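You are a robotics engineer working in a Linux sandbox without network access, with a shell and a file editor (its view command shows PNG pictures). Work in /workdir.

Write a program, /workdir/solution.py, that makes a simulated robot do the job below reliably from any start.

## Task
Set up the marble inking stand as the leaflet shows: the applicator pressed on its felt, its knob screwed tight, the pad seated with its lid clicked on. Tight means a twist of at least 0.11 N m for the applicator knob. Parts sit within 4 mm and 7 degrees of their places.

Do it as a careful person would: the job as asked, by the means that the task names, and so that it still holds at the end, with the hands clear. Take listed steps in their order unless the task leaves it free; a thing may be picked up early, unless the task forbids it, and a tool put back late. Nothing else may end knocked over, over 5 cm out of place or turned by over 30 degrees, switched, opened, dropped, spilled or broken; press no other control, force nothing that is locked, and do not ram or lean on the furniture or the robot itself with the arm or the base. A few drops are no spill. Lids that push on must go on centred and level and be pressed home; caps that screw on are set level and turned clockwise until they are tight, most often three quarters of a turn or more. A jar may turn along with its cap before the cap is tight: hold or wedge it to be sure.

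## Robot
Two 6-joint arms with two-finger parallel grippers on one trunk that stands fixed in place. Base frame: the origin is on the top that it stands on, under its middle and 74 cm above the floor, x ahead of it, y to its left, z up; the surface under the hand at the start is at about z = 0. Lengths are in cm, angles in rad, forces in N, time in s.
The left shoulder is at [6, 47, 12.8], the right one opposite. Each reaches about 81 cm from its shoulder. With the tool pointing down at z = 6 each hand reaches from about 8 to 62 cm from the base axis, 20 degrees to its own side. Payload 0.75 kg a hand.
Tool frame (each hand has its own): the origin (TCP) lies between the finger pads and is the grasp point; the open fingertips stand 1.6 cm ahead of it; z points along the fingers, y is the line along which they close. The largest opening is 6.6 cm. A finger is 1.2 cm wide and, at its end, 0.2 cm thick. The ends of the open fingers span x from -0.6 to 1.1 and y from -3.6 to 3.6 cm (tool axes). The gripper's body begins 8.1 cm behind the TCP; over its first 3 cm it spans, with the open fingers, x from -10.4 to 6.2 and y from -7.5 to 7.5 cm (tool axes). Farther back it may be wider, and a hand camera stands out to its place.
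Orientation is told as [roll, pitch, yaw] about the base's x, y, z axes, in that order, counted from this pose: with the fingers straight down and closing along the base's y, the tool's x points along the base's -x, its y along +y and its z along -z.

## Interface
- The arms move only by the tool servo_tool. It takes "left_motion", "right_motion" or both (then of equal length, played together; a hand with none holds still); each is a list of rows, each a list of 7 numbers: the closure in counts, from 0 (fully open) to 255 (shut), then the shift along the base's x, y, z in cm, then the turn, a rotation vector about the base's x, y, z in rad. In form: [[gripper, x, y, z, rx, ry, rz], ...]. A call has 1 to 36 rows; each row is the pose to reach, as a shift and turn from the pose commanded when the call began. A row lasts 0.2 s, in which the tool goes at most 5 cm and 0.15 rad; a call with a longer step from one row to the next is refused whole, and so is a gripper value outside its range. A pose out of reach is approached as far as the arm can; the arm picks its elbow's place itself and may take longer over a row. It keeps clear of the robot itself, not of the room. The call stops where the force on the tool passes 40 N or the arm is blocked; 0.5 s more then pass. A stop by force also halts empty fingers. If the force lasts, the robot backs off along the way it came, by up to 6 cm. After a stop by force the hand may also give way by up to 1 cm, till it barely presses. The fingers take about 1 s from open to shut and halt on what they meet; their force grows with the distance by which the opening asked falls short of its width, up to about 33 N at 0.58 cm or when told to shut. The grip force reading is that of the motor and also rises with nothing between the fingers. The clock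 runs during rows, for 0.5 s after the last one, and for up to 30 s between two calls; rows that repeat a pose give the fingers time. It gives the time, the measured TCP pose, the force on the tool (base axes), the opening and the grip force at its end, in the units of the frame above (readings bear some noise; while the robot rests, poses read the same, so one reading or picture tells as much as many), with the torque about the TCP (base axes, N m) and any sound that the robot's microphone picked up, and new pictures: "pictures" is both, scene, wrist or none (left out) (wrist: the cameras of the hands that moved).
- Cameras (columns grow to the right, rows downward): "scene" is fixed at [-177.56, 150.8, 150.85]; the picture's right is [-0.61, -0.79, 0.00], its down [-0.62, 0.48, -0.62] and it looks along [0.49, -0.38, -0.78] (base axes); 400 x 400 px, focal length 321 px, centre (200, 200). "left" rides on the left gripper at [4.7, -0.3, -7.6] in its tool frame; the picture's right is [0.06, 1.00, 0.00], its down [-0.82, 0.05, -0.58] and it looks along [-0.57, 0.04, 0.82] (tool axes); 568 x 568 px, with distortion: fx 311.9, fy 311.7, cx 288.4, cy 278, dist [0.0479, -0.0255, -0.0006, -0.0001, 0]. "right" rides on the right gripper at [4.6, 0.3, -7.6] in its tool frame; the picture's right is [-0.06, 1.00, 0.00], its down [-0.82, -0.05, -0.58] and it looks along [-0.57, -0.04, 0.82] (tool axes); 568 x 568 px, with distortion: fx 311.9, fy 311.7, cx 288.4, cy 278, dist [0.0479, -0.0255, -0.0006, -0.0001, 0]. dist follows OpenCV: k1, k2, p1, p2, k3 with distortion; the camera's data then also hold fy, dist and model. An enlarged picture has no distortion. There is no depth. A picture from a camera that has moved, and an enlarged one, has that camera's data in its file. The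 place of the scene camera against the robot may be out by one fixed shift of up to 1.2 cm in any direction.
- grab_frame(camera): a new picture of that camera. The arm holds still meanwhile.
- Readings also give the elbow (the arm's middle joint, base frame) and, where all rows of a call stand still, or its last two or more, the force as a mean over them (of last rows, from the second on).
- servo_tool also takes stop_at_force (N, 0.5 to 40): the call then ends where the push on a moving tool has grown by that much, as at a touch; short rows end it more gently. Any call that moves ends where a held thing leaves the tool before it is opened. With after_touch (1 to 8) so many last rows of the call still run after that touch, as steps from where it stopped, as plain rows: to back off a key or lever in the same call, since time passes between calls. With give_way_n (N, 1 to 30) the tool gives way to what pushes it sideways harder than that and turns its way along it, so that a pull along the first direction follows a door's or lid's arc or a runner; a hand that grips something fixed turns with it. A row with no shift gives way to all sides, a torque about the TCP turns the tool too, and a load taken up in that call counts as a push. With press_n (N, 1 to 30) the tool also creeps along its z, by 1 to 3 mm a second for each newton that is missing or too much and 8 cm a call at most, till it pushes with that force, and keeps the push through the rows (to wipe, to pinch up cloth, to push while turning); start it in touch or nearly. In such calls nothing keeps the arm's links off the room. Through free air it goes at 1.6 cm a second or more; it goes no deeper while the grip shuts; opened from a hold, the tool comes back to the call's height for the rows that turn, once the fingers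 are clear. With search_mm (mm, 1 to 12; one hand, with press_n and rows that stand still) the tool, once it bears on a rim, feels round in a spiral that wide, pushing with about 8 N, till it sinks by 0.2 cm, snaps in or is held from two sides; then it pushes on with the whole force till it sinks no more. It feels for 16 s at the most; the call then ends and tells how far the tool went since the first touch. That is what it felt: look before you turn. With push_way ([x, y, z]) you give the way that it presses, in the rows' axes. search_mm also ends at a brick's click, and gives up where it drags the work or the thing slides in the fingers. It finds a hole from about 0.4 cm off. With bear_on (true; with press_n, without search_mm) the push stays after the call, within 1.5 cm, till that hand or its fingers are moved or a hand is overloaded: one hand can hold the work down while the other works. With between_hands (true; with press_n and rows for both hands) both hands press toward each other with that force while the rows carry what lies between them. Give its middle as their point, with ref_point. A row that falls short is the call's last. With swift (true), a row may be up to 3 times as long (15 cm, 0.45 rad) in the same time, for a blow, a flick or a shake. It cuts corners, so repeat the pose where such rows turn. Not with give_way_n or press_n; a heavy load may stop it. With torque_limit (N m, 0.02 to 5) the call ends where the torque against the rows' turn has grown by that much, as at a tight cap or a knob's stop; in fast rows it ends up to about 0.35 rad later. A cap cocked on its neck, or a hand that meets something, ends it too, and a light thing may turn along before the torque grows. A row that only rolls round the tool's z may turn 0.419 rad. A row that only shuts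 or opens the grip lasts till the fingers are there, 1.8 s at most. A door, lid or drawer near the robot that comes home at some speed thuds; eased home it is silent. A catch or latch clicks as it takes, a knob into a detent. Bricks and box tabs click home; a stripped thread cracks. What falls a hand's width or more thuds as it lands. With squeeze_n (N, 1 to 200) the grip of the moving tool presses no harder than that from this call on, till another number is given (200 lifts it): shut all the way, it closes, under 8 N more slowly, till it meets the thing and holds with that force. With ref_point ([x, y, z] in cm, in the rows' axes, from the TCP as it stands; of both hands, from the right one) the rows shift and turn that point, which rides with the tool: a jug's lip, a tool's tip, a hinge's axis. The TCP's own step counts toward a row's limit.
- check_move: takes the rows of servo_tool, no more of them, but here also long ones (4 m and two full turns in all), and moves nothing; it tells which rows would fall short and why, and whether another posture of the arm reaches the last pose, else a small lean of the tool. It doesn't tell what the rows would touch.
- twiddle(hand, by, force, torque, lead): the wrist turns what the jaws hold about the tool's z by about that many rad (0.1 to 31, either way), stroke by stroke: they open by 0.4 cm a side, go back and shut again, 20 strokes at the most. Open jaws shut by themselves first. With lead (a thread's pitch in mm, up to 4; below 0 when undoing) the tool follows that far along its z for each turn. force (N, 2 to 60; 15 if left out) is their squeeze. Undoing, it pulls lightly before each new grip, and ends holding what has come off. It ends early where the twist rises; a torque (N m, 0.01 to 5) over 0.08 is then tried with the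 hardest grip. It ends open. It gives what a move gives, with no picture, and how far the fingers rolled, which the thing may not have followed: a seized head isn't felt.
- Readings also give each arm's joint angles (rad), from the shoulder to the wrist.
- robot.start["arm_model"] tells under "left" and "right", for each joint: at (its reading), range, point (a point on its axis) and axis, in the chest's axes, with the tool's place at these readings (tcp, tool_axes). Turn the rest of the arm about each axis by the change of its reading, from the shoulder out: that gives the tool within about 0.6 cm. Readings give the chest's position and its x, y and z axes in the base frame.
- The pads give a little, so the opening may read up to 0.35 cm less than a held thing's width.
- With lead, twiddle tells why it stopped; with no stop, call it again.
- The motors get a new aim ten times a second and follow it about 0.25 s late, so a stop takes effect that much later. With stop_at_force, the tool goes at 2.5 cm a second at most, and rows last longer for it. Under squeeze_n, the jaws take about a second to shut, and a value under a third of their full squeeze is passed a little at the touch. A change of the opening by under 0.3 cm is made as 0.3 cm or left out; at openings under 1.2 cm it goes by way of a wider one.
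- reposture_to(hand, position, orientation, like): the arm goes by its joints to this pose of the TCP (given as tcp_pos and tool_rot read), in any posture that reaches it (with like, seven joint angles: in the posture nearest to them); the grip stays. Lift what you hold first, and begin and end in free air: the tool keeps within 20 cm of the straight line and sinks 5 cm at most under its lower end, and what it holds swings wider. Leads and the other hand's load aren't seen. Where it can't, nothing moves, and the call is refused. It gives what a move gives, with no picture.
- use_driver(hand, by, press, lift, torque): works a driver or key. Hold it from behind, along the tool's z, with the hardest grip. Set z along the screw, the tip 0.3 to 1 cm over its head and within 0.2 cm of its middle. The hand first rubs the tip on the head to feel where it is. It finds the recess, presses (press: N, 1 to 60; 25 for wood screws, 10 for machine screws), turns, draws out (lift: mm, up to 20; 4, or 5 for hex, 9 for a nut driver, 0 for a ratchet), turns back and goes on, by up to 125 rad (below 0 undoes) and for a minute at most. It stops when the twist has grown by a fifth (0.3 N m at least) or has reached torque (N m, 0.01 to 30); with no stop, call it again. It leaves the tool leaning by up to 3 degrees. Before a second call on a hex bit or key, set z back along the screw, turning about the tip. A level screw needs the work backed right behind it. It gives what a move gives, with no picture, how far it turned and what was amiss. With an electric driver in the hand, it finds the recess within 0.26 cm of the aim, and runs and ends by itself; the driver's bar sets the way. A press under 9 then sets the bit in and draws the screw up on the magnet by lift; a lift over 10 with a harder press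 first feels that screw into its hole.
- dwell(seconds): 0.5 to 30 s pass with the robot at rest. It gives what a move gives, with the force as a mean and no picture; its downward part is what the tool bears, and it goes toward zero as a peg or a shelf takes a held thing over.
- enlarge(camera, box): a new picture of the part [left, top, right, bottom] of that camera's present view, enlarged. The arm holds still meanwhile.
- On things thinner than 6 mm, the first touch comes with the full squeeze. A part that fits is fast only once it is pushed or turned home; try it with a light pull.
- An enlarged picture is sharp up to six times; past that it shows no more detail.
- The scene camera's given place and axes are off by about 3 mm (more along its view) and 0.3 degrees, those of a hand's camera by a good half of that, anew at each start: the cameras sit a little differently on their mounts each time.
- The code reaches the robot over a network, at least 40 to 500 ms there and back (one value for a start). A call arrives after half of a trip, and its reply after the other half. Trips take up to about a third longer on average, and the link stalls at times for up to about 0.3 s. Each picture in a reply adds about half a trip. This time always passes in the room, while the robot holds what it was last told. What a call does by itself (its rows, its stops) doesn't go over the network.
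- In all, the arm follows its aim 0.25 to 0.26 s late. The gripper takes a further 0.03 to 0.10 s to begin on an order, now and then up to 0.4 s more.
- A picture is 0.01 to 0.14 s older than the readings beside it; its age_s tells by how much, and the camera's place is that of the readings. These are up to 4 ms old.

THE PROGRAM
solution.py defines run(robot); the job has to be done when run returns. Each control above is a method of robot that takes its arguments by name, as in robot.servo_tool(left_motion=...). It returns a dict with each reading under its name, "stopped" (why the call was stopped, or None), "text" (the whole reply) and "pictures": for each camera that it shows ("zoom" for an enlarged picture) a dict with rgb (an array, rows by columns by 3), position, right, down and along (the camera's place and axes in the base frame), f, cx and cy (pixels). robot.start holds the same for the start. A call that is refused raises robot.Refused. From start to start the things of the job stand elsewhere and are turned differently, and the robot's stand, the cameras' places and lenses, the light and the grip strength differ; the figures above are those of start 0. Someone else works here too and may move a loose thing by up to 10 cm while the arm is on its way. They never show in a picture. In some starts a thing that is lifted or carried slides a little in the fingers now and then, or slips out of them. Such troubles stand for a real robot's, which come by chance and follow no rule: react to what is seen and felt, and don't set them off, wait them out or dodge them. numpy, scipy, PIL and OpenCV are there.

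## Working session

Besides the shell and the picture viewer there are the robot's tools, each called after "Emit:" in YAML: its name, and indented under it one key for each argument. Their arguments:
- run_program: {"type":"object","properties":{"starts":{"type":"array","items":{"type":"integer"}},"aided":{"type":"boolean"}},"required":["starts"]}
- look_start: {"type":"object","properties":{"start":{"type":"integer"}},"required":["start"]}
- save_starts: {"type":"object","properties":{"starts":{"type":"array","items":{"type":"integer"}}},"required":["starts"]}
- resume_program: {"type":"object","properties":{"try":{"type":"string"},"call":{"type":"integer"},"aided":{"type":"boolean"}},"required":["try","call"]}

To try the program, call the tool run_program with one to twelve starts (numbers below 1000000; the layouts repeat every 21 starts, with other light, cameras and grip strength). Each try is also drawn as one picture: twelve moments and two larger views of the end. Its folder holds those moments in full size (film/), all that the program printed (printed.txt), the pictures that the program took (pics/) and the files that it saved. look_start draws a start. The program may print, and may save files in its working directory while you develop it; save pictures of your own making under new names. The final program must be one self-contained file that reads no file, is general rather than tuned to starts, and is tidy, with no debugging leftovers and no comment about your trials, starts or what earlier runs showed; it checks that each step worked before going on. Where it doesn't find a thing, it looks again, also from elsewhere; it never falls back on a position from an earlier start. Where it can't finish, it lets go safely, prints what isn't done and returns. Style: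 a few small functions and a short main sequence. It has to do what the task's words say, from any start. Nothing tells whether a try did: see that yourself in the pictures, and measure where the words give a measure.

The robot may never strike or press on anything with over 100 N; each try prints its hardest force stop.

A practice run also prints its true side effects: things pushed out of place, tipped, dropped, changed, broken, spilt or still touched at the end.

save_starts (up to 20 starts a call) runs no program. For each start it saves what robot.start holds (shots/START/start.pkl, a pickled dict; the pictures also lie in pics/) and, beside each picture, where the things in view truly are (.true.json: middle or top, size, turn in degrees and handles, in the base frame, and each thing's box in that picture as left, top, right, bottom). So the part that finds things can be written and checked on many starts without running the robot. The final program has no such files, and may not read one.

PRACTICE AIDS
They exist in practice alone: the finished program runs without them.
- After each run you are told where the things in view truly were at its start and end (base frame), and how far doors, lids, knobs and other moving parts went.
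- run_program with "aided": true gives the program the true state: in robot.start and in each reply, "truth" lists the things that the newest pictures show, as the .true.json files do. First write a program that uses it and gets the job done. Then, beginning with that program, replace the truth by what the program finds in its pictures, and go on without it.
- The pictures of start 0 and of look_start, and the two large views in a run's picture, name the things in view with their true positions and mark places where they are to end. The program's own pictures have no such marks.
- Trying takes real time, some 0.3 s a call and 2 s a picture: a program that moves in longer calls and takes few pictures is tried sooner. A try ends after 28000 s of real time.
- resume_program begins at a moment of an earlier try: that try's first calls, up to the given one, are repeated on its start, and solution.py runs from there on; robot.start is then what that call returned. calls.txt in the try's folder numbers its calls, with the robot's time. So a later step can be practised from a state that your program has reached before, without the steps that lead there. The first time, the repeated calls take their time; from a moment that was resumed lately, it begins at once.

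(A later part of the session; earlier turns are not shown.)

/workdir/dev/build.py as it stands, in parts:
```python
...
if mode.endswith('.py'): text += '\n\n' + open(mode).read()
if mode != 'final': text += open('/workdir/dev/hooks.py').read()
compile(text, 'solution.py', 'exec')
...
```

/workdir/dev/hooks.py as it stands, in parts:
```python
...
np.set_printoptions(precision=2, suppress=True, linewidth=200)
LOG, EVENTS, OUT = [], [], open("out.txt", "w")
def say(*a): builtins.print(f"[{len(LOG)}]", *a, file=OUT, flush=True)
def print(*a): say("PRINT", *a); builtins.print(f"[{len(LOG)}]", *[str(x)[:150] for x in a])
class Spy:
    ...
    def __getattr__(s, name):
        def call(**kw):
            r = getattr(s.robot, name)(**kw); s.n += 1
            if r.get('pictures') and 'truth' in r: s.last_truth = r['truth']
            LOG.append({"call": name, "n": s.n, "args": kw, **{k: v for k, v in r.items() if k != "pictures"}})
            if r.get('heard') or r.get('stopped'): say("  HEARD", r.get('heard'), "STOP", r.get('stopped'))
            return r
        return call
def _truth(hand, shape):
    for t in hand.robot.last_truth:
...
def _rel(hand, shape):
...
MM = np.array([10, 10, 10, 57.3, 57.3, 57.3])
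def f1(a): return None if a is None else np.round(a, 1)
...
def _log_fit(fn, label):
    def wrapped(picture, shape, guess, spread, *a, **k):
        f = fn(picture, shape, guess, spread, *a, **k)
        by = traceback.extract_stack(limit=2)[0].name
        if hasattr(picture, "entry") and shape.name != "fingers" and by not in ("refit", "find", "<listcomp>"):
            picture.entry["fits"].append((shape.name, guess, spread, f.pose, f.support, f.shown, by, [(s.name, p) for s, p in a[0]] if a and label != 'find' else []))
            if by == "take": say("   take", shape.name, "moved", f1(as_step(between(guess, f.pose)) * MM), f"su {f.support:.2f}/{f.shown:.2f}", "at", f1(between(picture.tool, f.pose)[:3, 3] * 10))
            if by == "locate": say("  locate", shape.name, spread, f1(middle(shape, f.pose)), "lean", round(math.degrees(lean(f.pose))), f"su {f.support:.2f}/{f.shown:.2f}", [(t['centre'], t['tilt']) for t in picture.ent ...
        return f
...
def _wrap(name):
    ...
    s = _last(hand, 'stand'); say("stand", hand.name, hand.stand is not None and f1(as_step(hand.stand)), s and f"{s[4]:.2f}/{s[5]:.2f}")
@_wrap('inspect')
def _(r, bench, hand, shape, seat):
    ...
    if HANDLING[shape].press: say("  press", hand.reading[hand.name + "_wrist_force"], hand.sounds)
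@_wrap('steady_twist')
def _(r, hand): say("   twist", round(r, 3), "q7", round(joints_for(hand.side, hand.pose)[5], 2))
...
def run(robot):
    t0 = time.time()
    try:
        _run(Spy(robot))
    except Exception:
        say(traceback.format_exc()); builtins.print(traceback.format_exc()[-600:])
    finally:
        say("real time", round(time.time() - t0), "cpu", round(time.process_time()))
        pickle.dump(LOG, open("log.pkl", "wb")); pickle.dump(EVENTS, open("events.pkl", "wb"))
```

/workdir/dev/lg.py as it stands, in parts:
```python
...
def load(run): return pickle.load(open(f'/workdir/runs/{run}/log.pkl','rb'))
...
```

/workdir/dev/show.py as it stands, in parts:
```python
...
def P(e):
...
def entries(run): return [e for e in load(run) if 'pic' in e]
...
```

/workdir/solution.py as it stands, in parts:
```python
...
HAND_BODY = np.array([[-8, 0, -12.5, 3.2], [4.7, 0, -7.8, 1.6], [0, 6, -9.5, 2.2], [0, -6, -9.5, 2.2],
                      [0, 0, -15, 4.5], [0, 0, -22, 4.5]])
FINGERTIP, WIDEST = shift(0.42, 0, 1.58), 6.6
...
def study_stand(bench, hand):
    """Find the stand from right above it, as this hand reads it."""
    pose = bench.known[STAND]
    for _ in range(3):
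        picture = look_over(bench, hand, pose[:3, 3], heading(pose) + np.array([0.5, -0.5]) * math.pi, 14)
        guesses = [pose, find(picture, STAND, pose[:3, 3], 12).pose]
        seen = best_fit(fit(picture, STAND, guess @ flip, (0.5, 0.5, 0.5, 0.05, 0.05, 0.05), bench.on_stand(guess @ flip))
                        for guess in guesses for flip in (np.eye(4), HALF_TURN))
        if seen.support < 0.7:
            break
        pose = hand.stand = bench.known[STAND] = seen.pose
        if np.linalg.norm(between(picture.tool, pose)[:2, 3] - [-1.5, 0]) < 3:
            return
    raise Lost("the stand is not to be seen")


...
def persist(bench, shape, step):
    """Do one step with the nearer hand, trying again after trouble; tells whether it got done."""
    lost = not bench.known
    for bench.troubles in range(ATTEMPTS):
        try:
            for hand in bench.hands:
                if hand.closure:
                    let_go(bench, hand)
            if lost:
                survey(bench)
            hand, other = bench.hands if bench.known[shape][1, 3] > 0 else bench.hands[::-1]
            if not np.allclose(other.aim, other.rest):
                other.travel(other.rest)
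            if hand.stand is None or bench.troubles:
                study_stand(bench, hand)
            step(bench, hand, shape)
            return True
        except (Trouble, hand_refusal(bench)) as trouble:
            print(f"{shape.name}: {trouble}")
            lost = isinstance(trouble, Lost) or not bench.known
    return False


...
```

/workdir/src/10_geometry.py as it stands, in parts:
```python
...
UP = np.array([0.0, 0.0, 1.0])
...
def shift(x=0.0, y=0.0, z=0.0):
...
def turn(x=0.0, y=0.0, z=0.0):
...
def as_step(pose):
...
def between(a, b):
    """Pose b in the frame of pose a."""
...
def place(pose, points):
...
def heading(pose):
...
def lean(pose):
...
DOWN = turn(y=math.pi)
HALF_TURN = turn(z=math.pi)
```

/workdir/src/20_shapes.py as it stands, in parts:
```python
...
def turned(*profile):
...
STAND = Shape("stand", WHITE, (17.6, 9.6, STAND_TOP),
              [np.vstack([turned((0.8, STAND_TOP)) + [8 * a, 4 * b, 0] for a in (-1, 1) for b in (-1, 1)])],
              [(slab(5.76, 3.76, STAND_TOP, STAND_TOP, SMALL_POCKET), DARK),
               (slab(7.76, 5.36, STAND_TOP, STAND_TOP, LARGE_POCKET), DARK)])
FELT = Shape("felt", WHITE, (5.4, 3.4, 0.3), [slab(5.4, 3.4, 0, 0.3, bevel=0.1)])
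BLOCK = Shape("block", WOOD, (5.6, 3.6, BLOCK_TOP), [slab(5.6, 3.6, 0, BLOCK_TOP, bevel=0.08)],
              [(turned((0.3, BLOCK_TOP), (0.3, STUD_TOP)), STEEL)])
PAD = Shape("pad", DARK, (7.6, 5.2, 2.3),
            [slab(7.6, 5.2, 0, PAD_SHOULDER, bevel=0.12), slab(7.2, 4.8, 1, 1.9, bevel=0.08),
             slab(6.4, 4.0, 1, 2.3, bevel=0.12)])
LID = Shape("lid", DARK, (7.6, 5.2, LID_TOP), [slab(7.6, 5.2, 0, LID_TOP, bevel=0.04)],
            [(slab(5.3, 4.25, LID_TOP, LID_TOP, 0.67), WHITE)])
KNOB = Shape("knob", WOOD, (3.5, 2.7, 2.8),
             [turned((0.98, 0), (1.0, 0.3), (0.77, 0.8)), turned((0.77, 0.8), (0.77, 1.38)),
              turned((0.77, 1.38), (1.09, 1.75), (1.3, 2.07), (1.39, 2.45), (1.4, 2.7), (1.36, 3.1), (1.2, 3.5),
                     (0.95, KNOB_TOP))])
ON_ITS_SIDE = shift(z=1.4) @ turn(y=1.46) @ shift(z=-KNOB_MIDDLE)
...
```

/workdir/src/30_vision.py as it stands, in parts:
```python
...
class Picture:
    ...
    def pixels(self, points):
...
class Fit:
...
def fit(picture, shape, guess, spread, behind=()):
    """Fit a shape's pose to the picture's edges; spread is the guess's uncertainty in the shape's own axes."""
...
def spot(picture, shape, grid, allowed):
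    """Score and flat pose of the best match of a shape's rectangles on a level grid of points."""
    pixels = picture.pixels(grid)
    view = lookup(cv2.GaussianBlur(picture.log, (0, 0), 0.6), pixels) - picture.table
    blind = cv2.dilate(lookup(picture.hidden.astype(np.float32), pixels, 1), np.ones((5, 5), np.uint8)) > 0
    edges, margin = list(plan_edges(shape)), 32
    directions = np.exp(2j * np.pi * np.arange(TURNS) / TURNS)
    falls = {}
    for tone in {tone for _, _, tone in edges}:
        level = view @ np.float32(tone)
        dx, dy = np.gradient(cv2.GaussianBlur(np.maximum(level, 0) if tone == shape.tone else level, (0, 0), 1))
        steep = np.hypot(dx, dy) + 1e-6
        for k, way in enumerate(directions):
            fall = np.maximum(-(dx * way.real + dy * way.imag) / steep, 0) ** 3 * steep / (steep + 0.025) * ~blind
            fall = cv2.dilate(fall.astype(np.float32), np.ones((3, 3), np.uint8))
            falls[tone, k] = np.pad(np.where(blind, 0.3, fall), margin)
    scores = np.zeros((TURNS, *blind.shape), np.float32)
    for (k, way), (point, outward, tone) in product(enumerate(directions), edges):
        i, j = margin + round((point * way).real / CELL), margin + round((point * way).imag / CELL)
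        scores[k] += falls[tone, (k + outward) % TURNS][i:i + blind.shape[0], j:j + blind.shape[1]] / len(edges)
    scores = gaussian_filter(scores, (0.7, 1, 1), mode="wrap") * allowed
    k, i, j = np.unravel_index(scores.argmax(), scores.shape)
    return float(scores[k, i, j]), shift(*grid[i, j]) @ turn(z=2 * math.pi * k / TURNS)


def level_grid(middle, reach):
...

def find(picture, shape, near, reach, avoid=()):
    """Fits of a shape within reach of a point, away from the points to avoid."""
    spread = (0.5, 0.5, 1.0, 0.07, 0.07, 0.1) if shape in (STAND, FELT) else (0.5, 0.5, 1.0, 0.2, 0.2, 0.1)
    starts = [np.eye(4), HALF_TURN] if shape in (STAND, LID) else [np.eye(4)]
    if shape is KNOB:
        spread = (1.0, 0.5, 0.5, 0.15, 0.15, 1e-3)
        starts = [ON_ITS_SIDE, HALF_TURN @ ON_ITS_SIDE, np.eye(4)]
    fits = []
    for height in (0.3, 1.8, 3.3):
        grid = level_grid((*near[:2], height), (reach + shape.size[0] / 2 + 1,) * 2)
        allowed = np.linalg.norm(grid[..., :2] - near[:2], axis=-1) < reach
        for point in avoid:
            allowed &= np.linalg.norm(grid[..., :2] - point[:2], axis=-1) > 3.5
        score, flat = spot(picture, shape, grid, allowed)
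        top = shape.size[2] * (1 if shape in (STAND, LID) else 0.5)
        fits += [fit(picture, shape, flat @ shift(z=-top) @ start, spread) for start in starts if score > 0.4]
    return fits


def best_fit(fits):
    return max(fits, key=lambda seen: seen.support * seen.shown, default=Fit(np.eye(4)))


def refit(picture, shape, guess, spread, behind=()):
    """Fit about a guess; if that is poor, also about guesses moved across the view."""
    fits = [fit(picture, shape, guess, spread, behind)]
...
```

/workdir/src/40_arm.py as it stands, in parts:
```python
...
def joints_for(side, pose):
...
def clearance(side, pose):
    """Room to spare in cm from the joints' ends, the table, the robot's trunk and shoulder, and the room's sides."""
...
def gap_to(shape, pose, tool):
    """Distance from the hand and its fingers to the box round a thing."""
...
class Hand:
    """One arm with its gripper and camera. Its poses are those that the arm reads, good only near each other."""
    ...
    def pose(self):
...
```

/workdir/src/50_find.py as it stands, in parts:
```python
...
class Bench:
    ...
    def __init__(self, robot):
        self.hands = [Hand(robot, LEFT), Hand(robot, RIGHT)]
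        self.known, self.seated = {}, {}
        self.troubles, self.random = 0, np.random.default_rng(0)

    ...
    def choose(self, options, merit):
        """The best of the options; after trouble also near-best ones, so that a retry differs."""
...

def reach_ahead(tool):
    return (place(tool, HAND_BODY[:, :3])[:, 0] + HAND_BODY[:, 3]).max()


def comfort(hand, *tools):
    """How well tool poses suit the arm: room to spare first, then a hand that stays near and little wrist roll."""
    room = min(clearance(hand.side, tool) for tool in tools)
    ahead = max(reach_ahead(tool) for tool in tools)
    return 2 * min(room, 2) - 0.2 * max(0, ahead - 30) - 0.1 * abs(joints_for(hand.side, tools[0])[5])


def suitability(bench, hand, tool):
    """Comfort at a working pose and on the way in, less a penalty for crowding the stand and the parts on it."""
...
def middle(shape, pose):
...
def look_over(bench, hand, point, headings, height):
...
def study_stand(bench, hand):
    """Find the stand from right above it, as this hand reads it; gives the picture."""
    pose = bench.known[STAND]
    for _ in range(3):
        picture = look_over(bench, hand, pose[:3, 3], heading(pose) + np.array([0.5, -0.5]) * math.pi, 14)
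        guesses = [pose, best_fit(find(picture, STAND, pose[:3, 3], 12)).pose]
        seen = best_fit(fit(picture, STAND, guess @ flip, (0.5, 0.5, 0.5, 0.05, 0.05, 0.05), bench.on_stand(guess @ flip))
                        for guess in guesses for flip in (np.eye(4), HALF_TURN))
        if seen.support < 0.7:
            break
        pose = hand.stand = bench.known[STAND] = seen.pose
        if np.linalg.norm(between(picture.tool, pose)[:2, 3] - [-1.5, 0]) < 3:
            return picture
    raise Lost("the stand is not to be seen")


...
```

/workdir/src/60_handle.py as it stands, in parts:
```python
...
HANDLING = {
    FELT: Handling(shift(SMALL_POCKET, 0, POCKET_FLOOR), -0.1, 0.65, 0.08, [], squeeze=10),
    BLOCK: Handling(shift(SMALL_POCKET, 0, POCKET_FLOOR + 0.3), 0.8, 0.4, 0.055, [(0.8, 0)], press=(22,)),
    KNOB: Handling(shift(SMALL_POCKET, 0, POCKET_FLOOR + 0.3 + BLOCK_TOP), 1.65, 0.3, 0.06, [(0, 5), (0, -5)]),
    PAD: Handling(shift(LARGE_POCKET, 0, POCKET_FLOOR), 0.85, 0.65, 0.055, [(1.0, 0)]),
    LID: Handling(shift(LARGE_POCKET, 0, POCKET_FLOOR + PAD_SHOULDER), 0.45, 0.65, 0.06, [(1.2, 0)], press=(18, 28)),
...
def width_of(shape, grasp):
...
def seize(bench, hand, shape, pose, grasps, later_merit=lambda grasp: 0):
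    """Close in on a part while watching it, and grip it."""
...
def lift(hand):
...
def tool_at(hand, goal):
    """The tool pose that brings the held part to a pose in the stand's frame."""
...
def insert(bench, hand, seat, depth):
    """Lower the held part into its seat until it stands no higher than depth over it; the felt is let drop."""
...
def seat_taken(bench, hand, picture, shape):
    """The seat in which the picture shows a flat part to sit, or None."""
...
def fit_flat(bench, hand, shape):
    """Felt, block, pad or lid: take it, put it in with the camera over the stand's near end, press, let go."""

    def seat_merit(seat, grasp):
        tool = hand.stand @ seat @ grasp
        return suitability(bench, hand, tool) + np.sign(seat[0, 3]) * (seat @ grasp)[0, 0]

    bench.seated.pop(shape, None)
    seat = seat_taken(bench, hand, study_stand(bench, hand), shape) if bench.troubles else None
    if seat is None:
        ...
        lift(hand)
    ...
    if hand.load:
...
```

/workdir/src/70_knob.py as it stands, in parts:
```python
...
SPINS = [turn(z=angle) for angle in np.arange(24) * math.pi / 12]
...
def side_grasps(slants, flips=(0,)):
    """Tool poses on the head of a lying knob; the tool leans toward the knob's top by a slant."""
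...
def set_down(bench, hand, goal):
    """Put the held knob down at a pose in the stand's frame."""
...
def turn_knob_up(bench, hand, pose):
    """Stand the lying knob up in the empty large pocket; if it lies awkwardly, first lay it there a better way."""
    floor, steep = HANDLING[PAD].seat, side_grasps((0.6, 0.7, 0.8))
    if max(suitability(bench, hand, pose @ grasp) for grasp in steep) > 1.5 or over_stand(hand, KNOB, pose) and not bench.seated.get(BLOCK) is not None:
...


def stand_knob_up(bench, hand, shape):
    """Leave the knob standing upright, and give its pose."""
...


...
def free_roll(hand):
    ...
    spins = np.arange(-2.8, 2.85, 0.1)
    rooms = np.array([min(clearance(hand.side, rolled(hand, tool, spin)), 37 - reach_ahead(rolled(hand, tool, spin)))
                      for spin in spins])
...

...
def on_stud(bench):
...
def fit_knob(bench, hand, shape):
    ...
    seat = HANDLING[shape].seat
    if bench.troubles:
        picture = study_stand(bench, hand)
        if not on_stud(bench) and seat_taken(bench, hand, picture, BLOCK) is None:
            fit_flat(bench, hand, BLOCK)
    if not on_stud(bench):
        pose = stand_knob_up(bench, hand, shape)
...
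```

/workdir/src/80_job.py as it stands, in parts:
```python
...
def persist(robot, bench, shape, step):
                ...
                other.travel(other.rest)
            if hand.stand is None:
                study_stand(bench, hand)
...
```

```bash
cd /workdir; python3 - <<'E'
def sub(p,a,b):
    s=open(p).read(); assert s.count(a)==1,(p,a,s.count(a)); open(p,'w').write(s.replace(a,b))
K='/workdir/src/70_knob.py'; s=open(K).read()
old=s[s.index('    floor, steep = HANDLING[PAD]'):s.index('def stand_knob_up')]
sub(K,old,'''    floor, steep = HANDLING[PAD].seat, side_grasps((0.7, 0.6, 0.8))
    layings = [(goal, suitability(bench, hand, hand.stand @ goal @ steep[0]))
               for goal in (floor @ spin @ ON_ITS_SIDE for spin in SPINS)]
    if max(suitability(bench, hand, pose @ grasp) for grasp in steep) > max(merit for _, merit in layings) - 2.5:
        grasps, goals = steep, [(floor @ spin, 0) for spin in SPINS]
    else:
        grasps, goals = side_grasps((0, 0.2, 0.4, -0.2, -0.4), (0, math.pi)), layings
    seize(bench, hand, KNOB, pose, grasps)
    lift(hand)
    goal, _ = bench.choose(goals, lambda option: suitability(bench, hand, tool_at(hand, option[0])) + option[1])
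    set_down(bench, hand, goal)


''')
sub(K,'''    if bench.troubles:
        picture = study_stand(bench, hand)
        if not on_stud(bench) and seat_taken(bench, hand, picture, BLOCK) is None:
            fit_flat(bench, hand, BLOCK)
''','''    if bench.troubles and not on_stud(bench) and seat_taken(bench, hand, bench.view, BLOCK) is None:
        fit_flat(bench, hand, BLOCK)
''')
sub('/workdir/src/60_handle.py','seat_taken(bench, hand, study_stand(bench, hand), shape)','seat_taken(bench, hand, bench.view, shape)')
F='/workdir/src/50_find.py'
sub(F,'''self.known, self.seated = {}, {}''','''self.known, self.seated, self.view = {}, {}, None''')
sub(F,'''as this hand reads it; gives the picture."""''','''as this hand reads it."""''')
sub(F,'''        picture = look_over(bench, hand, pose[:3, 3], heading(pose) + np.array([0.5, -0.5]) * math.pi, 14)''','''        picture = bench.view = look_over(bench, hand, pose[:3, 3], heading(pose) + np.array([0.5, -0.5]) * math.pi, 14)''')
sub(F,'''< 3:
            return picture''','''< 3:
            return''')
sub('/workdir/src/80_job.py','if hand.stand is None:','if hand.stand is None or bench.troubles:')
V='/workdir/src/30_vision.py'; s=open(V).read()
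old=s[s.index('def find(picture'):s.index('def best_fit')]
sub(V,old,'''def find(picture, shape, near, reach, avoid=()):
    """Fits of a shape within reach of a point, away from the points to avoid; steep poses are tried last."""
    loose = (0.5, 0.5, 1.0, 0.2, 0.2, 0.1)
    spread = (0.5, 0.5, 1.0, 0.07, 0.07, 0.1) if shape in (STAND, FELT) else loose
    starts = [np.eye(4), HALF_TURN] if shape in (STAND, LID) else [np.eye(4)]
    if shape is KNOB:
        spread = (1.0, 0.5, 0.5, 0.15, 0.15, 1e-3)
        starts = [ON_ITS_SIDE, HALF_TURN @ ON_ITS_SIDE, np.eye(4)]
    flats = []
    for height in (0.3, 1.8, 3.3):
        grid = level_grid((*near[:2], height), (reach + shape.size[0] / 2 + 1,) * 2)
        allowed = np.linalg.norm(grid[..., :2] - near[:2], axis=-1) < reach
        for point in avoid:
            allowed &= np.linalg.norm(grid[..., :2] - point[:2], axis=-1) > 3.5
        score, flat = spot(picture, shape, grid, allowed)
        top = shape.size[2] * (1 if shape in (STAND, LID) else 0.5)
        flats += [flat @ shift(z=-top) @ start for start in starts if score > 0.4]
    fits = [fit(picture, shape, flat, spread) for flat in flats]
    if shape not in (STAND, KNOB) and best_fit(fits).support < 0.8:
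        fits += [fit(picture, shape, flat @ turn(*tilt), loose) for flat in flats
                 for tilt in ((0.6, 0), (-0.6, 0), (0, 0.35), (0, -0.35))]
    return fits


''')
H='/workdir/dev/hooks.py'; s=open(H).read()
s=s.replace('''            r = getattr(s.robot, name)(**kw); s.n += 1
''','''            if time.time() - T0 > WATCHDOG: raise KeyboardInterrupt("watchdog")
            t = time.time(); r = getattr(s.robot, name)(**kw); s.n += 1; wall = time.time() - t
            if wall > 25: say("  SLOW", name, round(wall), [f.name for f in traceback.extract_stack(limit=5)[:4]])
            if "out of reach" in r.get("text", ""): say("  REACH", r["text"][r["text"].index("out of reach"):][50:150].split("\\n")[0])
''').replace('LOG.append({"call": name,','LOG.append({"wall": wall, "call": name,')
s=s.replace('LOG, EVENTS, OUT = [], [], open("out.txt", "w")','LOG, EVENTS, OUT, T0, WATCHDOG = [], [], open("out.txt", "w"), time.time(), 1500')
s=s.replace('''        f = fn(picture, shape, guess, spread, *a, **k)
''','''        r = f = fn(picture, shape, guess, spread, *a, **k)
        if label == "find": f = best_fit(r)
''').replace("        return f\n    return wrapped\nfit,","        return r\n    return wrapped\nfit,")
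s=s.replace('if by == "take"','if by == "seize"')
old=s[s.index("@_wrap('inspect')"):s.index("@_wrap('steady_twist')")]
s=s.replace(old,'''@_wrap('seat_taken')
def _(r, bench, hand, picture, shape):
    s = max((f for f in picture.entry['fits'] if f[0] == shape.name), key=lambda f: f[4] * f[5])
    est = as_step(between(hand.stand @ HANDLING[shape].seat, s[3])) * MM
    tr = _rel(hand, shape)
    EVENTS.append(dict(kind='inspect', n=len(LOG), shape=shape.name, est=est, truth=tr, tool=between(hand.stand, picture.tool), support=s[4]))
    say("INSPECT", shape.name, r is not None, f1(est[:3]), "tilt", round(math.degrees(lean(between(hand.stand, s[3]))), 1), f"su {s[4]:.2f}/{s[5]:.2f}", "true", f1(tr))
@_wrap('press')
def _(r, bench, hand, shape):
    if HANDLING[shape].press: say("  press", hand.reading[hand.name + "_wrist_force"], hand.sounds)
@_wrap('seize')
def _(r, bench, hand, shape, *a):
    say("  seize", shape.name, hand.name, "lean", round(math.degrees(lean(hand.pose @ DOWN))), "w", hand.width, "Fz", hand.push, hand.load and f1(between(hand.held, FINGERTIP)[:3, 3] * 10))
@_wrap('locate')
def _(r, bench, hand, shape):
    t = _truth(hand, shape)
    say("  LOCATED", shape.name, r is not None and (f1(middle(shape, r)), round(math.degrees(lean(r)))), t and (t['centre'], t['tilt']))
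''')
s=s.replace("    except Exception:\n        say(traceback","    except BaseException:\n        say(traceback")
s=s.replace('''"cpu", round(time.process_time()))''','''"cpu", round(time.process_time()), "robot", LOG and next((e["t"] for e in LOG[::-1] if "t" in e), 0))''')
open(H,'w').write(s)
E
python3 dev/build.py dev
cat > /tmp/b1.py <<'E'
import sys; sys.path.insert(0,'/workdir/dev')
from show import *
for e in entries('021_start9'):
    if e['n'] in (62,89,109,134,150):
        p=P(e); t0=time.time(); F=find(p,FELT,np.array([16.5,10,1]),4); f=best_fit(F)
        print(e['n'],len(F),f.pose[:3,3],round(math.degrees(lean(f.pose))),round(f.support,2),[(t['centre'],t['tilt']) for t in e['truth'] if 'felt' in t['name']],round(time.time()-t0,1), sorted([(round(x.support,2),round(math.degrees(lean(x.pose)))) for x in F])[-4:])
for r,n in (('021_start9',15),('021_start0',14)):
    e=[e for e in entries(r) if e['n']==n][0]; f=best_fit(find(P(e),STAND,np.array([17.5,2,1]),12)); print(f.pose[:3,3],f.support)
E
python3 /tmp/b1.py
```

```text
62 15 [15.92  9.93 -0.18] 14 0.67 [([18.0, 9.7, 1.2], 41)] 0.5 [(np.float64(0.65), 36), (np.float64(0.65), 45), (np.float64(0.66), 3), (np.float64(0.67), 14)]
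89 15 [15.87 10.12 -0.45] 2 0.65 [([17.9, 9.7, 1.2], 41)] 0.5 [(np.float64(0.65), 2), (np.float64(0.65), 2), (np.float64(0.65), 7), (np.float64(0.65), 8)]
109 15 [16.28 10.01 -0.03] 6 0.66 [([18.0, 9.7, 1.2], 40)] 0.5 [(np.float64(0.65), 2), (np.float64(0.65), 2), (np.float64(0.66), 3), (np.float64(0.66), 6)]
134 15 [15.89 10.11 -0.87] 1 0.7 [([18.0, 9.4, 1.3], 43)] 0.5 [(np.float64(0.69), 1), (np.float64(0.69), 2), (np.float64(0.69), 5), (np.float64(0.7), 1)]
150 15 [16.3   9.33  3.67] 45 0.78 [([18.0, 9.4, 1.3], 43)] 0.5 [(np.float64(0.74), 28), (np.float64(0.74), 37), (np.float64(0.75), 36), (np.float64(0.78), 45)]
[16.7   2.65 -0.09] 1.0
[20.27  1.05 -0.19] 0.9933110367892977
```

```bash
cd /workdir; python3 dev/show.py 021_start9 62 89 134 150 68 72 size=430 cols=3 crop=284,200,150
```

```text
(no output)
```

View /tmp/m.png

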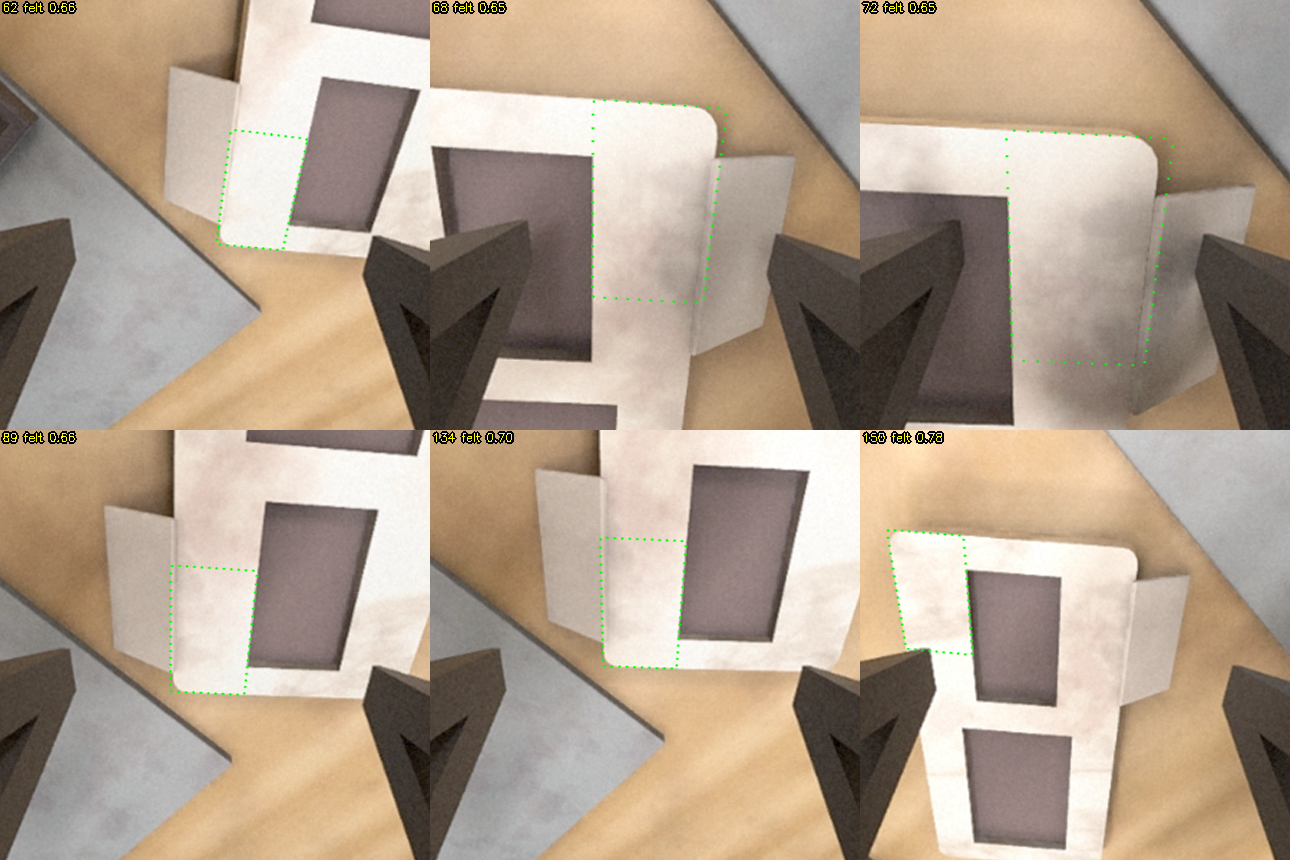

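```bash
cd /workdir
cat > dev/fake.py <<'E'
"""Offline planning test: perfect arm and vision. fake.py [layouts | rN for N random ones]"""
import sys; sys.path.insert(0,'/workdir/dev')
import glob, pickle, json, traceback, collections
for _f in sorted(glob.glob('/workdir/src/*.py')): exec(compile(open(_f).read(), _f, 'exec'))
np.set_printoptions(precision=1,suppress=True,linewidth=200)
NAMES={'white blending felt':FELT,'applicator block':BLOCK,'applicator knob':KNOB,'small solvent pad':PAD,'solvent pad lid':LID,'marble inking stand':STAND}
def layout(s):
    try: return pickle.load(open(f'/tmp/lay{s}.pkl','rb'))
    except FileNotFoundError: pass
    T={}
    run=f'009_start{s}' if s<10 and s!=2 else f'010_start{s}'
    for e in pickle.load(open(f'/workdir/runs/{run}/log.pkl','rb')):
        for t in e.get('truth',[]): T[t['name']]=t
    pickle.dump(T,open(f'/tmp/lay{s}.pkl','wb')); return T
def truth_pose(t,flip=0):
    T=shift(*t['centre'])@turn(z=math.radians(t['yaw'])+flip*math.pi)
    if 'knob' in t['name']: T=T@turn(y=math.radians(t['tilt']))
    return T@shift(z=-t['size'][2]/2)
class Refused(Exception): pass
class Fake:
    Refused=Refused
    def __init__(s,W,start):
        s.W,s.start=W,start; s.r={k:v for k,v in start.items() if k!='pictures'}; s.r.update(stopped=None,text='')
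        s.cmd={}; s.held={}; s.calls=0; s.rows=0; s.worst=collections.defaultdict(lambda:9); s.gaps=collections.defaultdict(lambda:9); s.turned=0; s.notes=[]; s.strokes=0
        for n in ('left','right'):
            T=shift(*start[n+'_tcp_pos']); T[:3,:3]=Rotation.from_euler('xyz',start[n+'_tool_rot']).as_matrix(); s.cmd[n]=T@DOWN
    def servo_tool(s,pictures=None,**kw):
        n='left' if 'left_motion' in kw else 'right'; side=1 if n=='left' else -1; T0=prev=s.cmd[n]; s.calls+=1
        st=[f.name for f in traceback.extract_stack()]; by=next(x for x in st[::-1] if x not in('servo_tool','follow','move','travel','swoop','grip','pinch','release','carry','ease_off','<listcomp>'))
        who=getattr(s,'step','')+':'+by+('/travel' if 'travel' in st else '')
        for row in kw[n+'_motion']:
            T=T0.copy(); T[:3,3]+=row[1:4]; T[:3,:3]=Rotation.from_rotvec(row[4:]).as_matrix()@T0[:3,:3]; s.rows+=1
            d=as_step(between(prev,T))
            if np.linalg.norm(d[:3])>5 or np.linalg.norm(d[3:])>(0.15 if np.linalg.norm(d[3:5])>1e-3 else 0.419): raise Refused(f'step {d} in {who}')
            if abs(joints_for(side,T)-joints_for(side,prev)).max()>0.6: s.notes.append('jump in '+who)
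            s.worst[who]=min(s.worst[who],clearance(side,T)); prev=T
            for sh,P in s.W.items():
                if sh is not s.held.get(n,(None,))[0] and sh.name!=getattr(s,'step','') and sh is not FELT and T[2,3]<18:
                    s.gaps[who+'>'+sh.name]=min(s.gaps[who+'>'+sh.name],gap_to(sh,P,T))
        s.cmd[n]=T; r=dict(s.r); c=row[0]; w=WIDEST*(1-c/255); r['stopped']=None; r['heard']='snap' if 'press_n' in kw and s.step=='lid' else None
        if c==255:
            if n not in s.held:
                sh=min((x for x in s.W if x is not STAND and x.name==s.step),key=lambda x:np.linalg.norm(middle(x,s.W[x])-place(T@FINGERTIP,[0,0,0])))
                s.held[n]=(sh,between(T,s.W[sh])); s.notes.append(f'{sh.name[0]}{n[0].upper()}{round(math.degrees(lean(T@DOWN)))}')
            sh,rel=s.held[n]; s.W[sh]=T@rel; w=width_of(sh,np.linalg.inv(rel))
        elif n in s.held:
            sh,rel=s.held.pop(n)
            if sh is FELT: s.W[sh]=s.W[STAND]@HANDLING[FELT].seat
            if sh is KNOB and np.linalg.norm(between(s.W[STAND]@HANDLING[KNOB].seat,s.W[sh])[:2,3])<1: s.notes.pop() if s.strokes>1 else 0
        tw=0
        if 'torque_limit' in kw: s.turned+=as_step(between(T0,T))[5]%(2*math.pi); s.strokes+=1
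        if s.turned>6.5*2*math.pi: tw=0.25
        r[n+'_tcp_pos']=T[:3,3].tolist(); r[n+'_tool_rot']=Rotation.from_matrix((T@DOWN)[:3,:3]).as_euler('xyz').tolist()
        r[n+'_gripper_width']=w; r[n+'_wrist_force']=[0,0,kw.get('press_n',2.4)]; r[n+'_moment']=-tw*T[:3,2]; s.r=r
        return r
class Pic: pass
def _look(h): p=Pic(); p.tool=h.pose; return p
Hand.look=_look; Hand.calibrate=lambda h:setattr(h,'table',0)
def _fit(p,sh,guess,*a,**k):
    P=ROBOT.W[sh]
    if sh is KNOB and lean(P)>0.6: 
        ax=P[:3,2]; y=np.cross(UP,ax); y/=np.linalg.norm(y); P=P.copy(); P[:3,0]=np.cross(y,ax); P[:3,1]=y
    elif sh is KNOB: P=P@turn(z=as_step(between(P,guess))[5]) if lean(guess)<0.6 else P
    elif sh is not STAND and P[:3,0]@guess[:3,0]<0: P=P@HALF_TURN
    return Fit(P,1,1)
def _held_fit(p,sh,guess,*a,**k):
    return Fit(guess,1,1) if any(h[0] is sh for h in ROBOT.held.values()) else _fit(p,sh,guess)
fit=refit=_held_fit; find=lambda p,sh,*a:[_fit(p,sh,ROBOT.W[sh])]; fills=lambda *a:True
_survey=survey; spot=lambda p,sh,*a:(1,shift(*middle(sh,ROBOT.W[sh])[:2],1.7)@turn(z=heading(ROBOT.W[sh])))
_persist=persist
def persist(robot,bench,shape,step): robot.step=shape.name; return _persist(robot,bench,shape,step)
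def random_layout(k):
    r=np.random.default_rng(k); s=k%20; W={NAMES[n]:truth_pose(t,r.integers(2)) for n,t in layout(s).items() if n in NAMES}
    W[STAND]=shift(r.uniform(16.5,24),r.uniform(-4.5,4.5))@turn(z=r.uniform(0,6.3))
    for sh in W:
        if sh is not STAND:
            m=middle(sh,W[sh]); W[sh]=shift(*m[:2])@shift(*r.uniform(-1.5,1.5,2))@turn(z=r.uniform(0,6.3))@shift(*-m[:2])@W[sh]
    return s,W
if __name__=='__main__':
    a=sys.argv[1:]; V='v' in a; a=[x for x in a if x!='v']
    jobs=[('r',k) for k in range(*map(int,a[0][1:].split('-')))] if a and a[0][0]=='r' else [('l',int(x)) for x in a or range(20)]
    for kind,k in jobs:
        s,W=random_layout(k) if kind=='r' else (k,{NAMES[n]:truth_pose(t) for n,t in layout(k).items() if n in NAMES})
        ROBOT=Fake(W,pickle.load(open(f'/workdir/shots/{s}/start.pkl','rb'))); msgs=[]
        import builtins; print=lambda *x:msgs.append(' '.join(map(str,x)))
        run(ROBOT); print=builtins.print
        print(k,ROBOT.calls,ROBOT.rows,'st',ROBOT.strokes,' '.join(dict.fromkeys(ROBOT.notes)),{w:round(float(v),1) for w,v in ROBOT.worst.items() if v<0.3},{w:round(float(v),1) for w,v in ROBOT.gaps.items() if v<-0.3},[m[:110] for m in msgs if 'set up' not in m][:3],flush=True)
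E
time python3 dev/fake.py 2>&1 | cut -c1-330
```

```text
0 206 2628 st 12 fL0 kL0 kL28 bL0 pR0 lR0 {} {} []
1 179 2264 st 9 fL0 kL34 bL0 kL0 pR0 lR0 {} {} []
2 179 2277 st 9 fL0 kL34 bL0 kR0 pR9 lR0 {} {} []
3 191 2386 st 9 fL0 kL11 kL28 bL0 kR0 pR0 lR0 {} {} []
4 207 2501 st 13 fL0 kL3 kL28 bL0 kL0 pR0 lR0 {} {} []
5 206 2364 st 16 fL0 kL34 bL0 kR0 pR0 lR0 {} {} []
6 179 2319 st 9 fL0 kL34 bL0 kL0 pR26 lR9 {} {} []
7 263 2572 st 28 fL9 kL34 bL0 kR0 pR0 lR0 {} {} []
8 193 2298 st 14 fL0 kL36 bL0 kL0 pR0 lR0 {} {} []
9 223 2675 st 15 fR0 kR11 kR28 bR0 kL0 pL0 lL0 {} {} []
10 197 2517 st 9 fL0 kL11 kL28 bL9 kL0 pR0 lR0 {} {} []
11 183 2313 st 12 fL0 kL34 bL0 kL0 pR0 lR0 {} {} []
12 178 2258 st 11 fL9 kL34 bL0 kR0 pR0 lR0 {} {} []
13 175 2184 st 9 fL0 kL34 bL0 kL0 pR9 lR0 {} {} []
14 191 2354 st 13 fL0 kL34 bL0 kR0 pR0 lR0 {} {} []
15 201 2666 st 9 fL0 kL0 kL28 bL0 pR0 lR0 {} {} []
16 183 2436 st 9 fL0 kL34 bL0 kR0 pR9 lR0 {} {} []
17 195 2453 st 9 fL0 kL0 kL28 bL0 pR0 lR0 {} {} []
18 188 2416 st 12 fL0 kL34 bL0 kL0 pR0 lR0 {} {} []
19 178 2195 st 9 fL0 kL34 bL0 kL0 pR0 lR0 {} {} []
real	0m57.518s
user	0m56.760s
sys	0m0.437s
```

```bash
cd /workdir; cat > /tmp/b2.py <<'E'
import sys; sys.path.insert(0,'/workdir/dev')
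from fake import *
for s in range(20):
    L=layout(s); o=[]
    for n,t in L.items():
        if 'leaflet' in n:
            c=np.array(t['centre'][:2]); y=math.radians(t['yaw']); nrm=np.array([-math.sin(y),math.cos(y)]); nrm*=np.sign(nrm@c)
            o.append(f"leaf front at y=-15,0,15: {[round(float((c@nrm-t['size'][1]/2-yy*nrm[1])/nrm[0]),1) for yy in (-15,0,15)]} c={c} size {t['size']}")
        elif n not in NAMES and 'board' not in n and t['centre'][0]<55 and abs(t['centre'][1])<70: o.append(f"{n} {t['centre']} {t['size']}")
    print(s,L['marble inking stand']['centre'][:2],L['marble inking stand']['yaw'],*o)
E
python3 /tmp/b2.py | cut -c1-260
```

```text
0 [20.6, 0.4] 18.0 leaf front at y=-15,0,15: [44.2, 40.4, 36.7] c=[48.8  6.3] size [42.0, 19.3, 26.5]
1 [21.2, 0.2] -90.0 leaf front at y=-15,0,15: [37.6, 39.2, 40.7] c=[49.   1.3] size [42.0, 19.3, 26.5]
2 [20.0, -4.1] -148.0 leaf front at y=-15,0,15: [35.4, 40.8, 46.3] c=[48.9 -6. ] size [42.0, 19.3, 26.5] tile frame [38.7, -1.0, -30.1] [17.8, 19.1, 1.8]
3 [20.2, -1.3] -129.0 leaf front at y=-15,0,15: [35.3, 38.8, 42.3] c=[46.9 -7.8] size [42.0, 19.3, 26.5]
4 [19.7, 0.9] 19.0 leaf front at y=-15,0,15: [44.8, 39.9, 35.0] c=[47.3  8.5] size [42.0, 19.3, 26.5]
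5 [22.1, -2.0] 158.0 leaf front at y=-15,0,15: [38.8, 36.1, 33.5] c=[ 48.2 -12.8] size [42.0, 19.3, 26.5] tile frame [38.7, -1.0, -30.1] [17.8, 19.1, 1.8]
6 [22.5, 5.4] 21.0 leaf front at y=-15,0,15: [36.5, 38.6, 40.7] c=[49.2  6.3] size [42.0, 19.3, 26.5]
7 [17.5, -3.1] -19.0 leaf front at y=-15,0,15: [37.1, 36.1, 35.0] c=[45.7  0.5] size [42.0, 19.3, 26.5]
8 [18.8, 4.7] -14.0 leaf front at y=-15,0,15: [34.8, 37.4, 40.1] c=[47.4  1. ] size [42.0, 19.3, 26.5] tile frame [38.7, -1.0, -30.1] [17.8, 19.1, 1.8]
9 [16.7, 1.9] -49.0 leaf front at y=-15,0,15: [-10.6, -9.5, -8.5] c=[-19.3  -1.4] size [42.0, 19.3, 26.5]
10 [19.9, 3.0] -143.0 leaf front at y=-15,0,15: [35.2, 39.5, 43.8] c=[47.  -8.8] size [42.0, 19.3, 26.5]
11 [18.8, 0.4] 41.0 leaf front at y=-15,0,15: [34.9, 35.9, 37.0] c=[45.2 -5.4] size [42.0, 19.3, 26.5]
12 [16.8, -2.8] -90.0 leaf front at y=-15,0,15: [32.1, 34.5, 36.8] c=[43.5 -4.7] size [42.0, 19.3, 26.5]
13 [20.8, 3.2] -145.0 leaf front at y=-15,0,15: [31.5, 36.4, 41.3] c=[48.4  5.7] size [42.0, 19.3, 26.5]
14 [20.2, -1.1] 3.0 leaf front at y=-15,0,15: [38.1, 38.9, 39.7] c=[49.2 11.6] size [42.0, 19.3, 26.5] orange album tag [31.8, 35.1, -21.3] [5.4, 10.8, 0.2] pink embossed tile [29.4, -19.9, -29.1] [4.0, 4.0, 2.2] tile frame [38.7, -1.0, -30.1] [17.8, 19.1, 1.8
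15 [23.7, 0.4] 84.0 leaf front at y=-15,0,15: [37.7, 36.9, 36.1] c=[46.2  7.5] size [42.0, 19.3, 26.5]
16 [22.3, -1.0] 42.0 leaf front at y=-15,0,15: [40.6, 37.7, 34.8] c=[48.4 -4.6] size [42.0, 19.3, 26.5] tile frame [38.7, -1.0, -30.1] [17.8, 19.1, 1.8]
17 [18.3, -0.7] -120.0 leaf front at y=-15,0,15: [40.3, 36.6, 32.8] c=[47.2 -2.7] size [42.0, 19.3, 26.5]
18 [18.8, 0.0] 41.0 leaf front at y=-15,0,15: [36.9, 37.5, 38.0] c=[47.2  2.2] size [42.0, 19.3, 26.5] dark bar [29.5, 25.5, -29.6] [16.3, 1.2, 1.2] tile frame [38.7, -1.0, -30.1] [17.8, 19.1, 1.8]
19 [21.8, 2.6] -115.0 leaf front at y=-15,0,15: [35.1, 36.4, 37.7] c=[47.  10.5] size [42.0, 19.3, 26.5]
```

View /workdir/runs/021_start4/film.png

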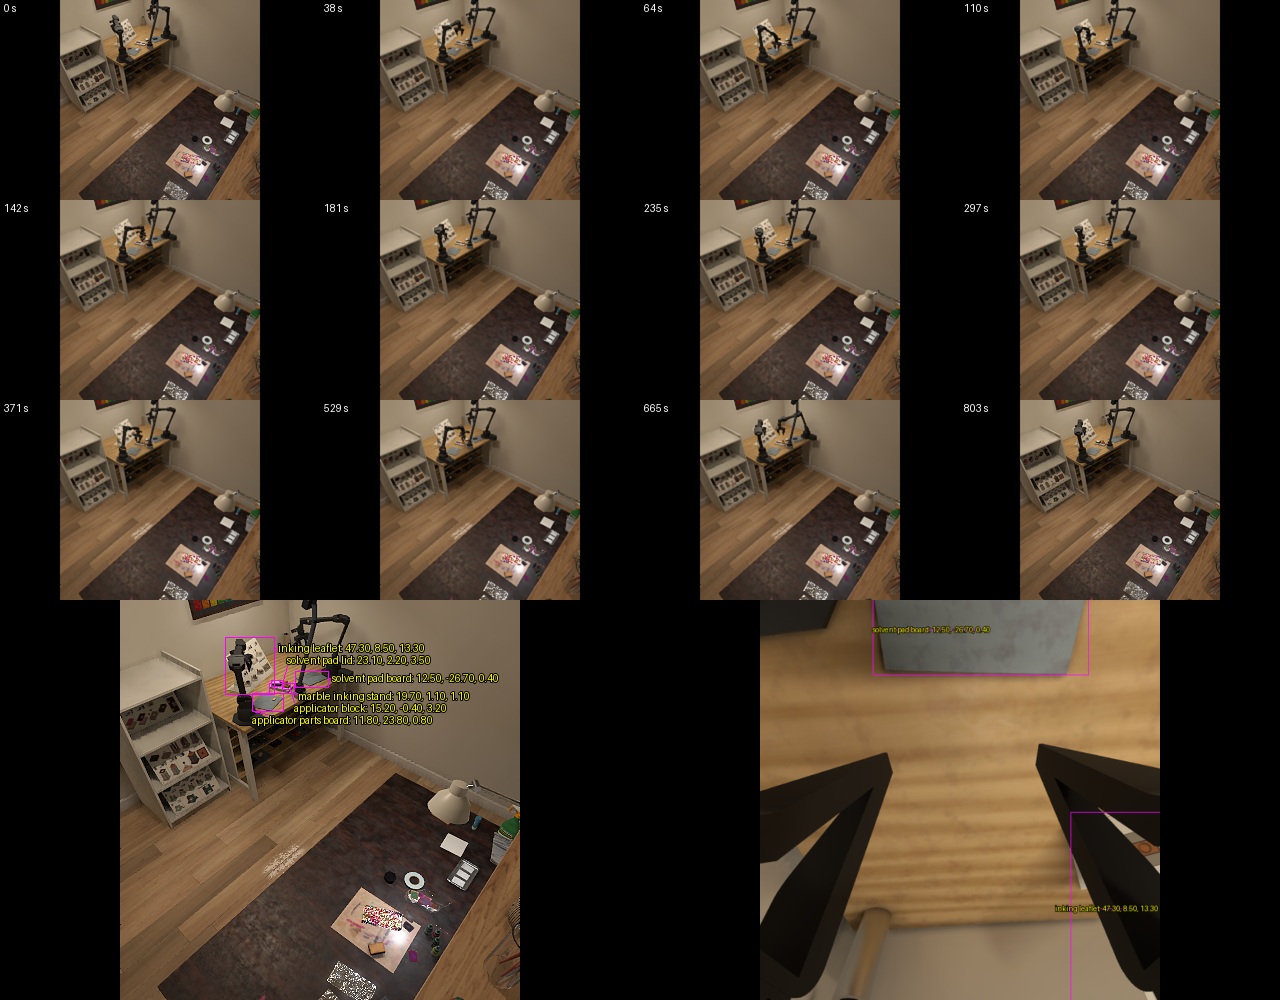

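```bash
cd /workdir; cat > dev/ed.py <<'E'
def sub(p,a,b):
    import glob
    p=glob.glob(f'/workdir/src/{p}*')[0] if p[0].isdigit() else '/workdir/'+p
    s=open(p).read(); assert s.count(a)==1,(p,a,s.count(a)); open(p,'w').write(s.replace(a,b))
def between_marks(p,a,b,new):
    import glob
    p=glob.glob(f'/workdir/src/{p}*')[0] if p[0].isdigit() else '/workdir/'+p
    s=open(p).read(); i=s.index(a); j=s.index(b,i+1) if b else len(s); open(p,'w').write(s[:i]+new+s[j:])
E
python3 - <<'E'
import sys; sys.path.insert(0,'/workdir/dev')
from ed import *
sub('50','''def reach_ahead(tool):
    return (place(tool, HAND_BODY[:, :3])[:, 0] + HAND_BODY[:, 3]).max()
''','''def reach_ahead(tool):
    """How far the hand comes toward the foot of the leaflet, which leans away from the robot."""
    return (place(tool, HAND_BODY[:, :3]) @ [1, 0, -0.4] + HAND_BODY[:, 3]).max()
''')
sub('50','0.2 * max(0, ahead - 30)','0.5 * max(0, ahead - 28)')
sub('70','37 - reach_ahead','32 - reach_ahead')
sub('dev/fake.py','''            for sh,P in s.W.items():
''','''            if s.leaf is not None:
                B=place(T,HAND_BODY[:,:3]); c,nr=s.leaf; u=(B[:,:2]-c)@[-nr[1],nr[0]]
                g=np.hypot(np.maximum(abs(u)-21,0),np.maximum(((c-B[:,:2])@nr-9.65+0.5*B[:,2])*0.89,0)); g=np.hypot(g,np.maximum(B[:,2]-26.5,0))-HAND_BODY[:,3]
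                s.gaps[who+'>leaf']=min(s.gaps[who+'>leaf'],g.min()-2.3)
            for sh,P in s.W.items():
''')
sub('dev/fake.py','''msgs=[]
''','''msgs=[]
        t=layout(s)['inking leaflet']; c=np.array(t['centre'][:2]); y=math.radians(t['yaw']); nr=np.array([-math.sin(y),math.cos(y)]); ROBOT.leaf=(c,nr*np.sign(nr@c))
''')
E
(python3 dev/fake.py r0-30 > /tmp/f1.txt 2>&1 &) ; python3 dev/fake.py r30-60 > /tmp/f2.txt 2>&1; sleep 5; cat /tmp/f1.txt /tmp/f2.txt | grep -v "{} {} \[\]" | cut -c1-330; cat /tmp/f1.txt /tmp/f2.txt | awk '{print $5}' | sort -n | tr '\n' ' '
```

```text
2 172 2146 st 9 fL0 kL34 bL0 kL0 pR0 lR0 {'pad:seize/travel': 0.2, 'pad:seize': 0.2} {} []
6 197 2506 st 9 fL0 kL11 kL28 bL9 kL0 pR9 lR9 {'pad:insert/travel': -0.3} {} []
13 273 3672 st 20 fL0 kL36 bL0 kR0 pR9 {'knob:set_down/travel': 0.2, 'pad:insert/travel': 0.1} {} ['lid: the lid is not to be found', 'lid: the lid is not to be found', 'lid: the lid is not to be found']
16 189 2392 st 13 fL0 kL34 bL0 kL0 pR0 lR0 {'pad:seize/travel': 0.2, 'pad:seize': 0.2} {} []
17 178 2337 st 9 fL0 kL34 bL26 kR0 pR0 lR0 {} {'knob:seize/travel>leaf': -2.0, 'knob:seize>leaf': -2.0} []
25 180 2287 st 9 fL9 kL34 bL9 kR0 pR17 lR9 {} {'lid:seize>stand': -0.4} []
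30 176 2268 st 9 fL0 kL34 bL0 kL0 pR0 lR0 {'block:seize/travel': -0.0, 'block:seize': -0.0} {} []
33 178 2285 st 9 fL0 kL34 bL17 kR0 pR9 lR9 {} {'lid:seize>stand': -0.3} []
48 175 2199 st 9 fL0 kL34 bL0 kL0 pR0 lR0 {} {'knob:seize>block': -0.8} []
53 178 2252 st 9 fL0 kL34 bL0 kR0 pR9 lR0 {} {'lid:seize>stand': -0.7, 'lid:seize>pad': -1.2, 'lid:lift>pad': -0.8} []
56 182 2344 st 9 fL0 kL34 bL0 kR0 pR9 lR0 {'pad:insert/travel': 0.1} {} []
9 9 9 9 9 9 9 9 9 9 9 9 9 9 9 9 9 9 9 9 9 9 9 9 9 9 9 9 9 9 9 9 9 9 9 9 9 9 11 11 12 12 12 12 12 12 13 13 13 13 14 14 14 14 20 26 26 32 205 409 
```

```bash
cd /workdir; cat > /tmp/b3.py <<'E'
import sys; sys.path.insert(0,'/workdir/dev')
from show import *
ims=[]
for run,n in (('021_start1',353),('021_start1',207),('021_start9',27)):
    e=[e for e in entries(run) if e['n']==n][0]; p=P(e); im=p.rgb[...,::-1].copy()
    for z in (0,5,10,15,20,25):
        for r,c in ((2,(0,255,0)),(5,(0,0,255))):
            pts=turned((r,z)); cam=(pts-p.camera[:3,3])@p.camera[:3,2]
            for u in p.pixels(pts[cam>1]): cv2.circle(im,tuple(int(x) for x in np.clip(u,-999,999)),1,c,-1)
    ims.append(im)
cv2.imwrite('/tmp/m.png',np.hstack(ims[:2]))
E
python3 /tmp/b3.py; grep -h " st 205\| st 409\| st 32\| st 26" /tmp/f1.txt /tmp/f2.txt | cut -c1-100
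```

```text
0 275 2870 st 26 fL0 kL0 kL28 bL9 pR9 lR0 {} {} []
11 1151 6739 st 205 fL9 kL34 bL9 kR0 pR0 lR17 {} {} []
21 285 2778 st 32 fL9 kL34 bL9 kL0 pR0 lR0 {} {} []
40 275 2904 st 26 fL0 kL0 kL28 bL0 pR9 lR0 {} {} []
52 2170 11269 st 409 fL9 kL34 bL9 kR0 pR0 lR0 {} {} []
```

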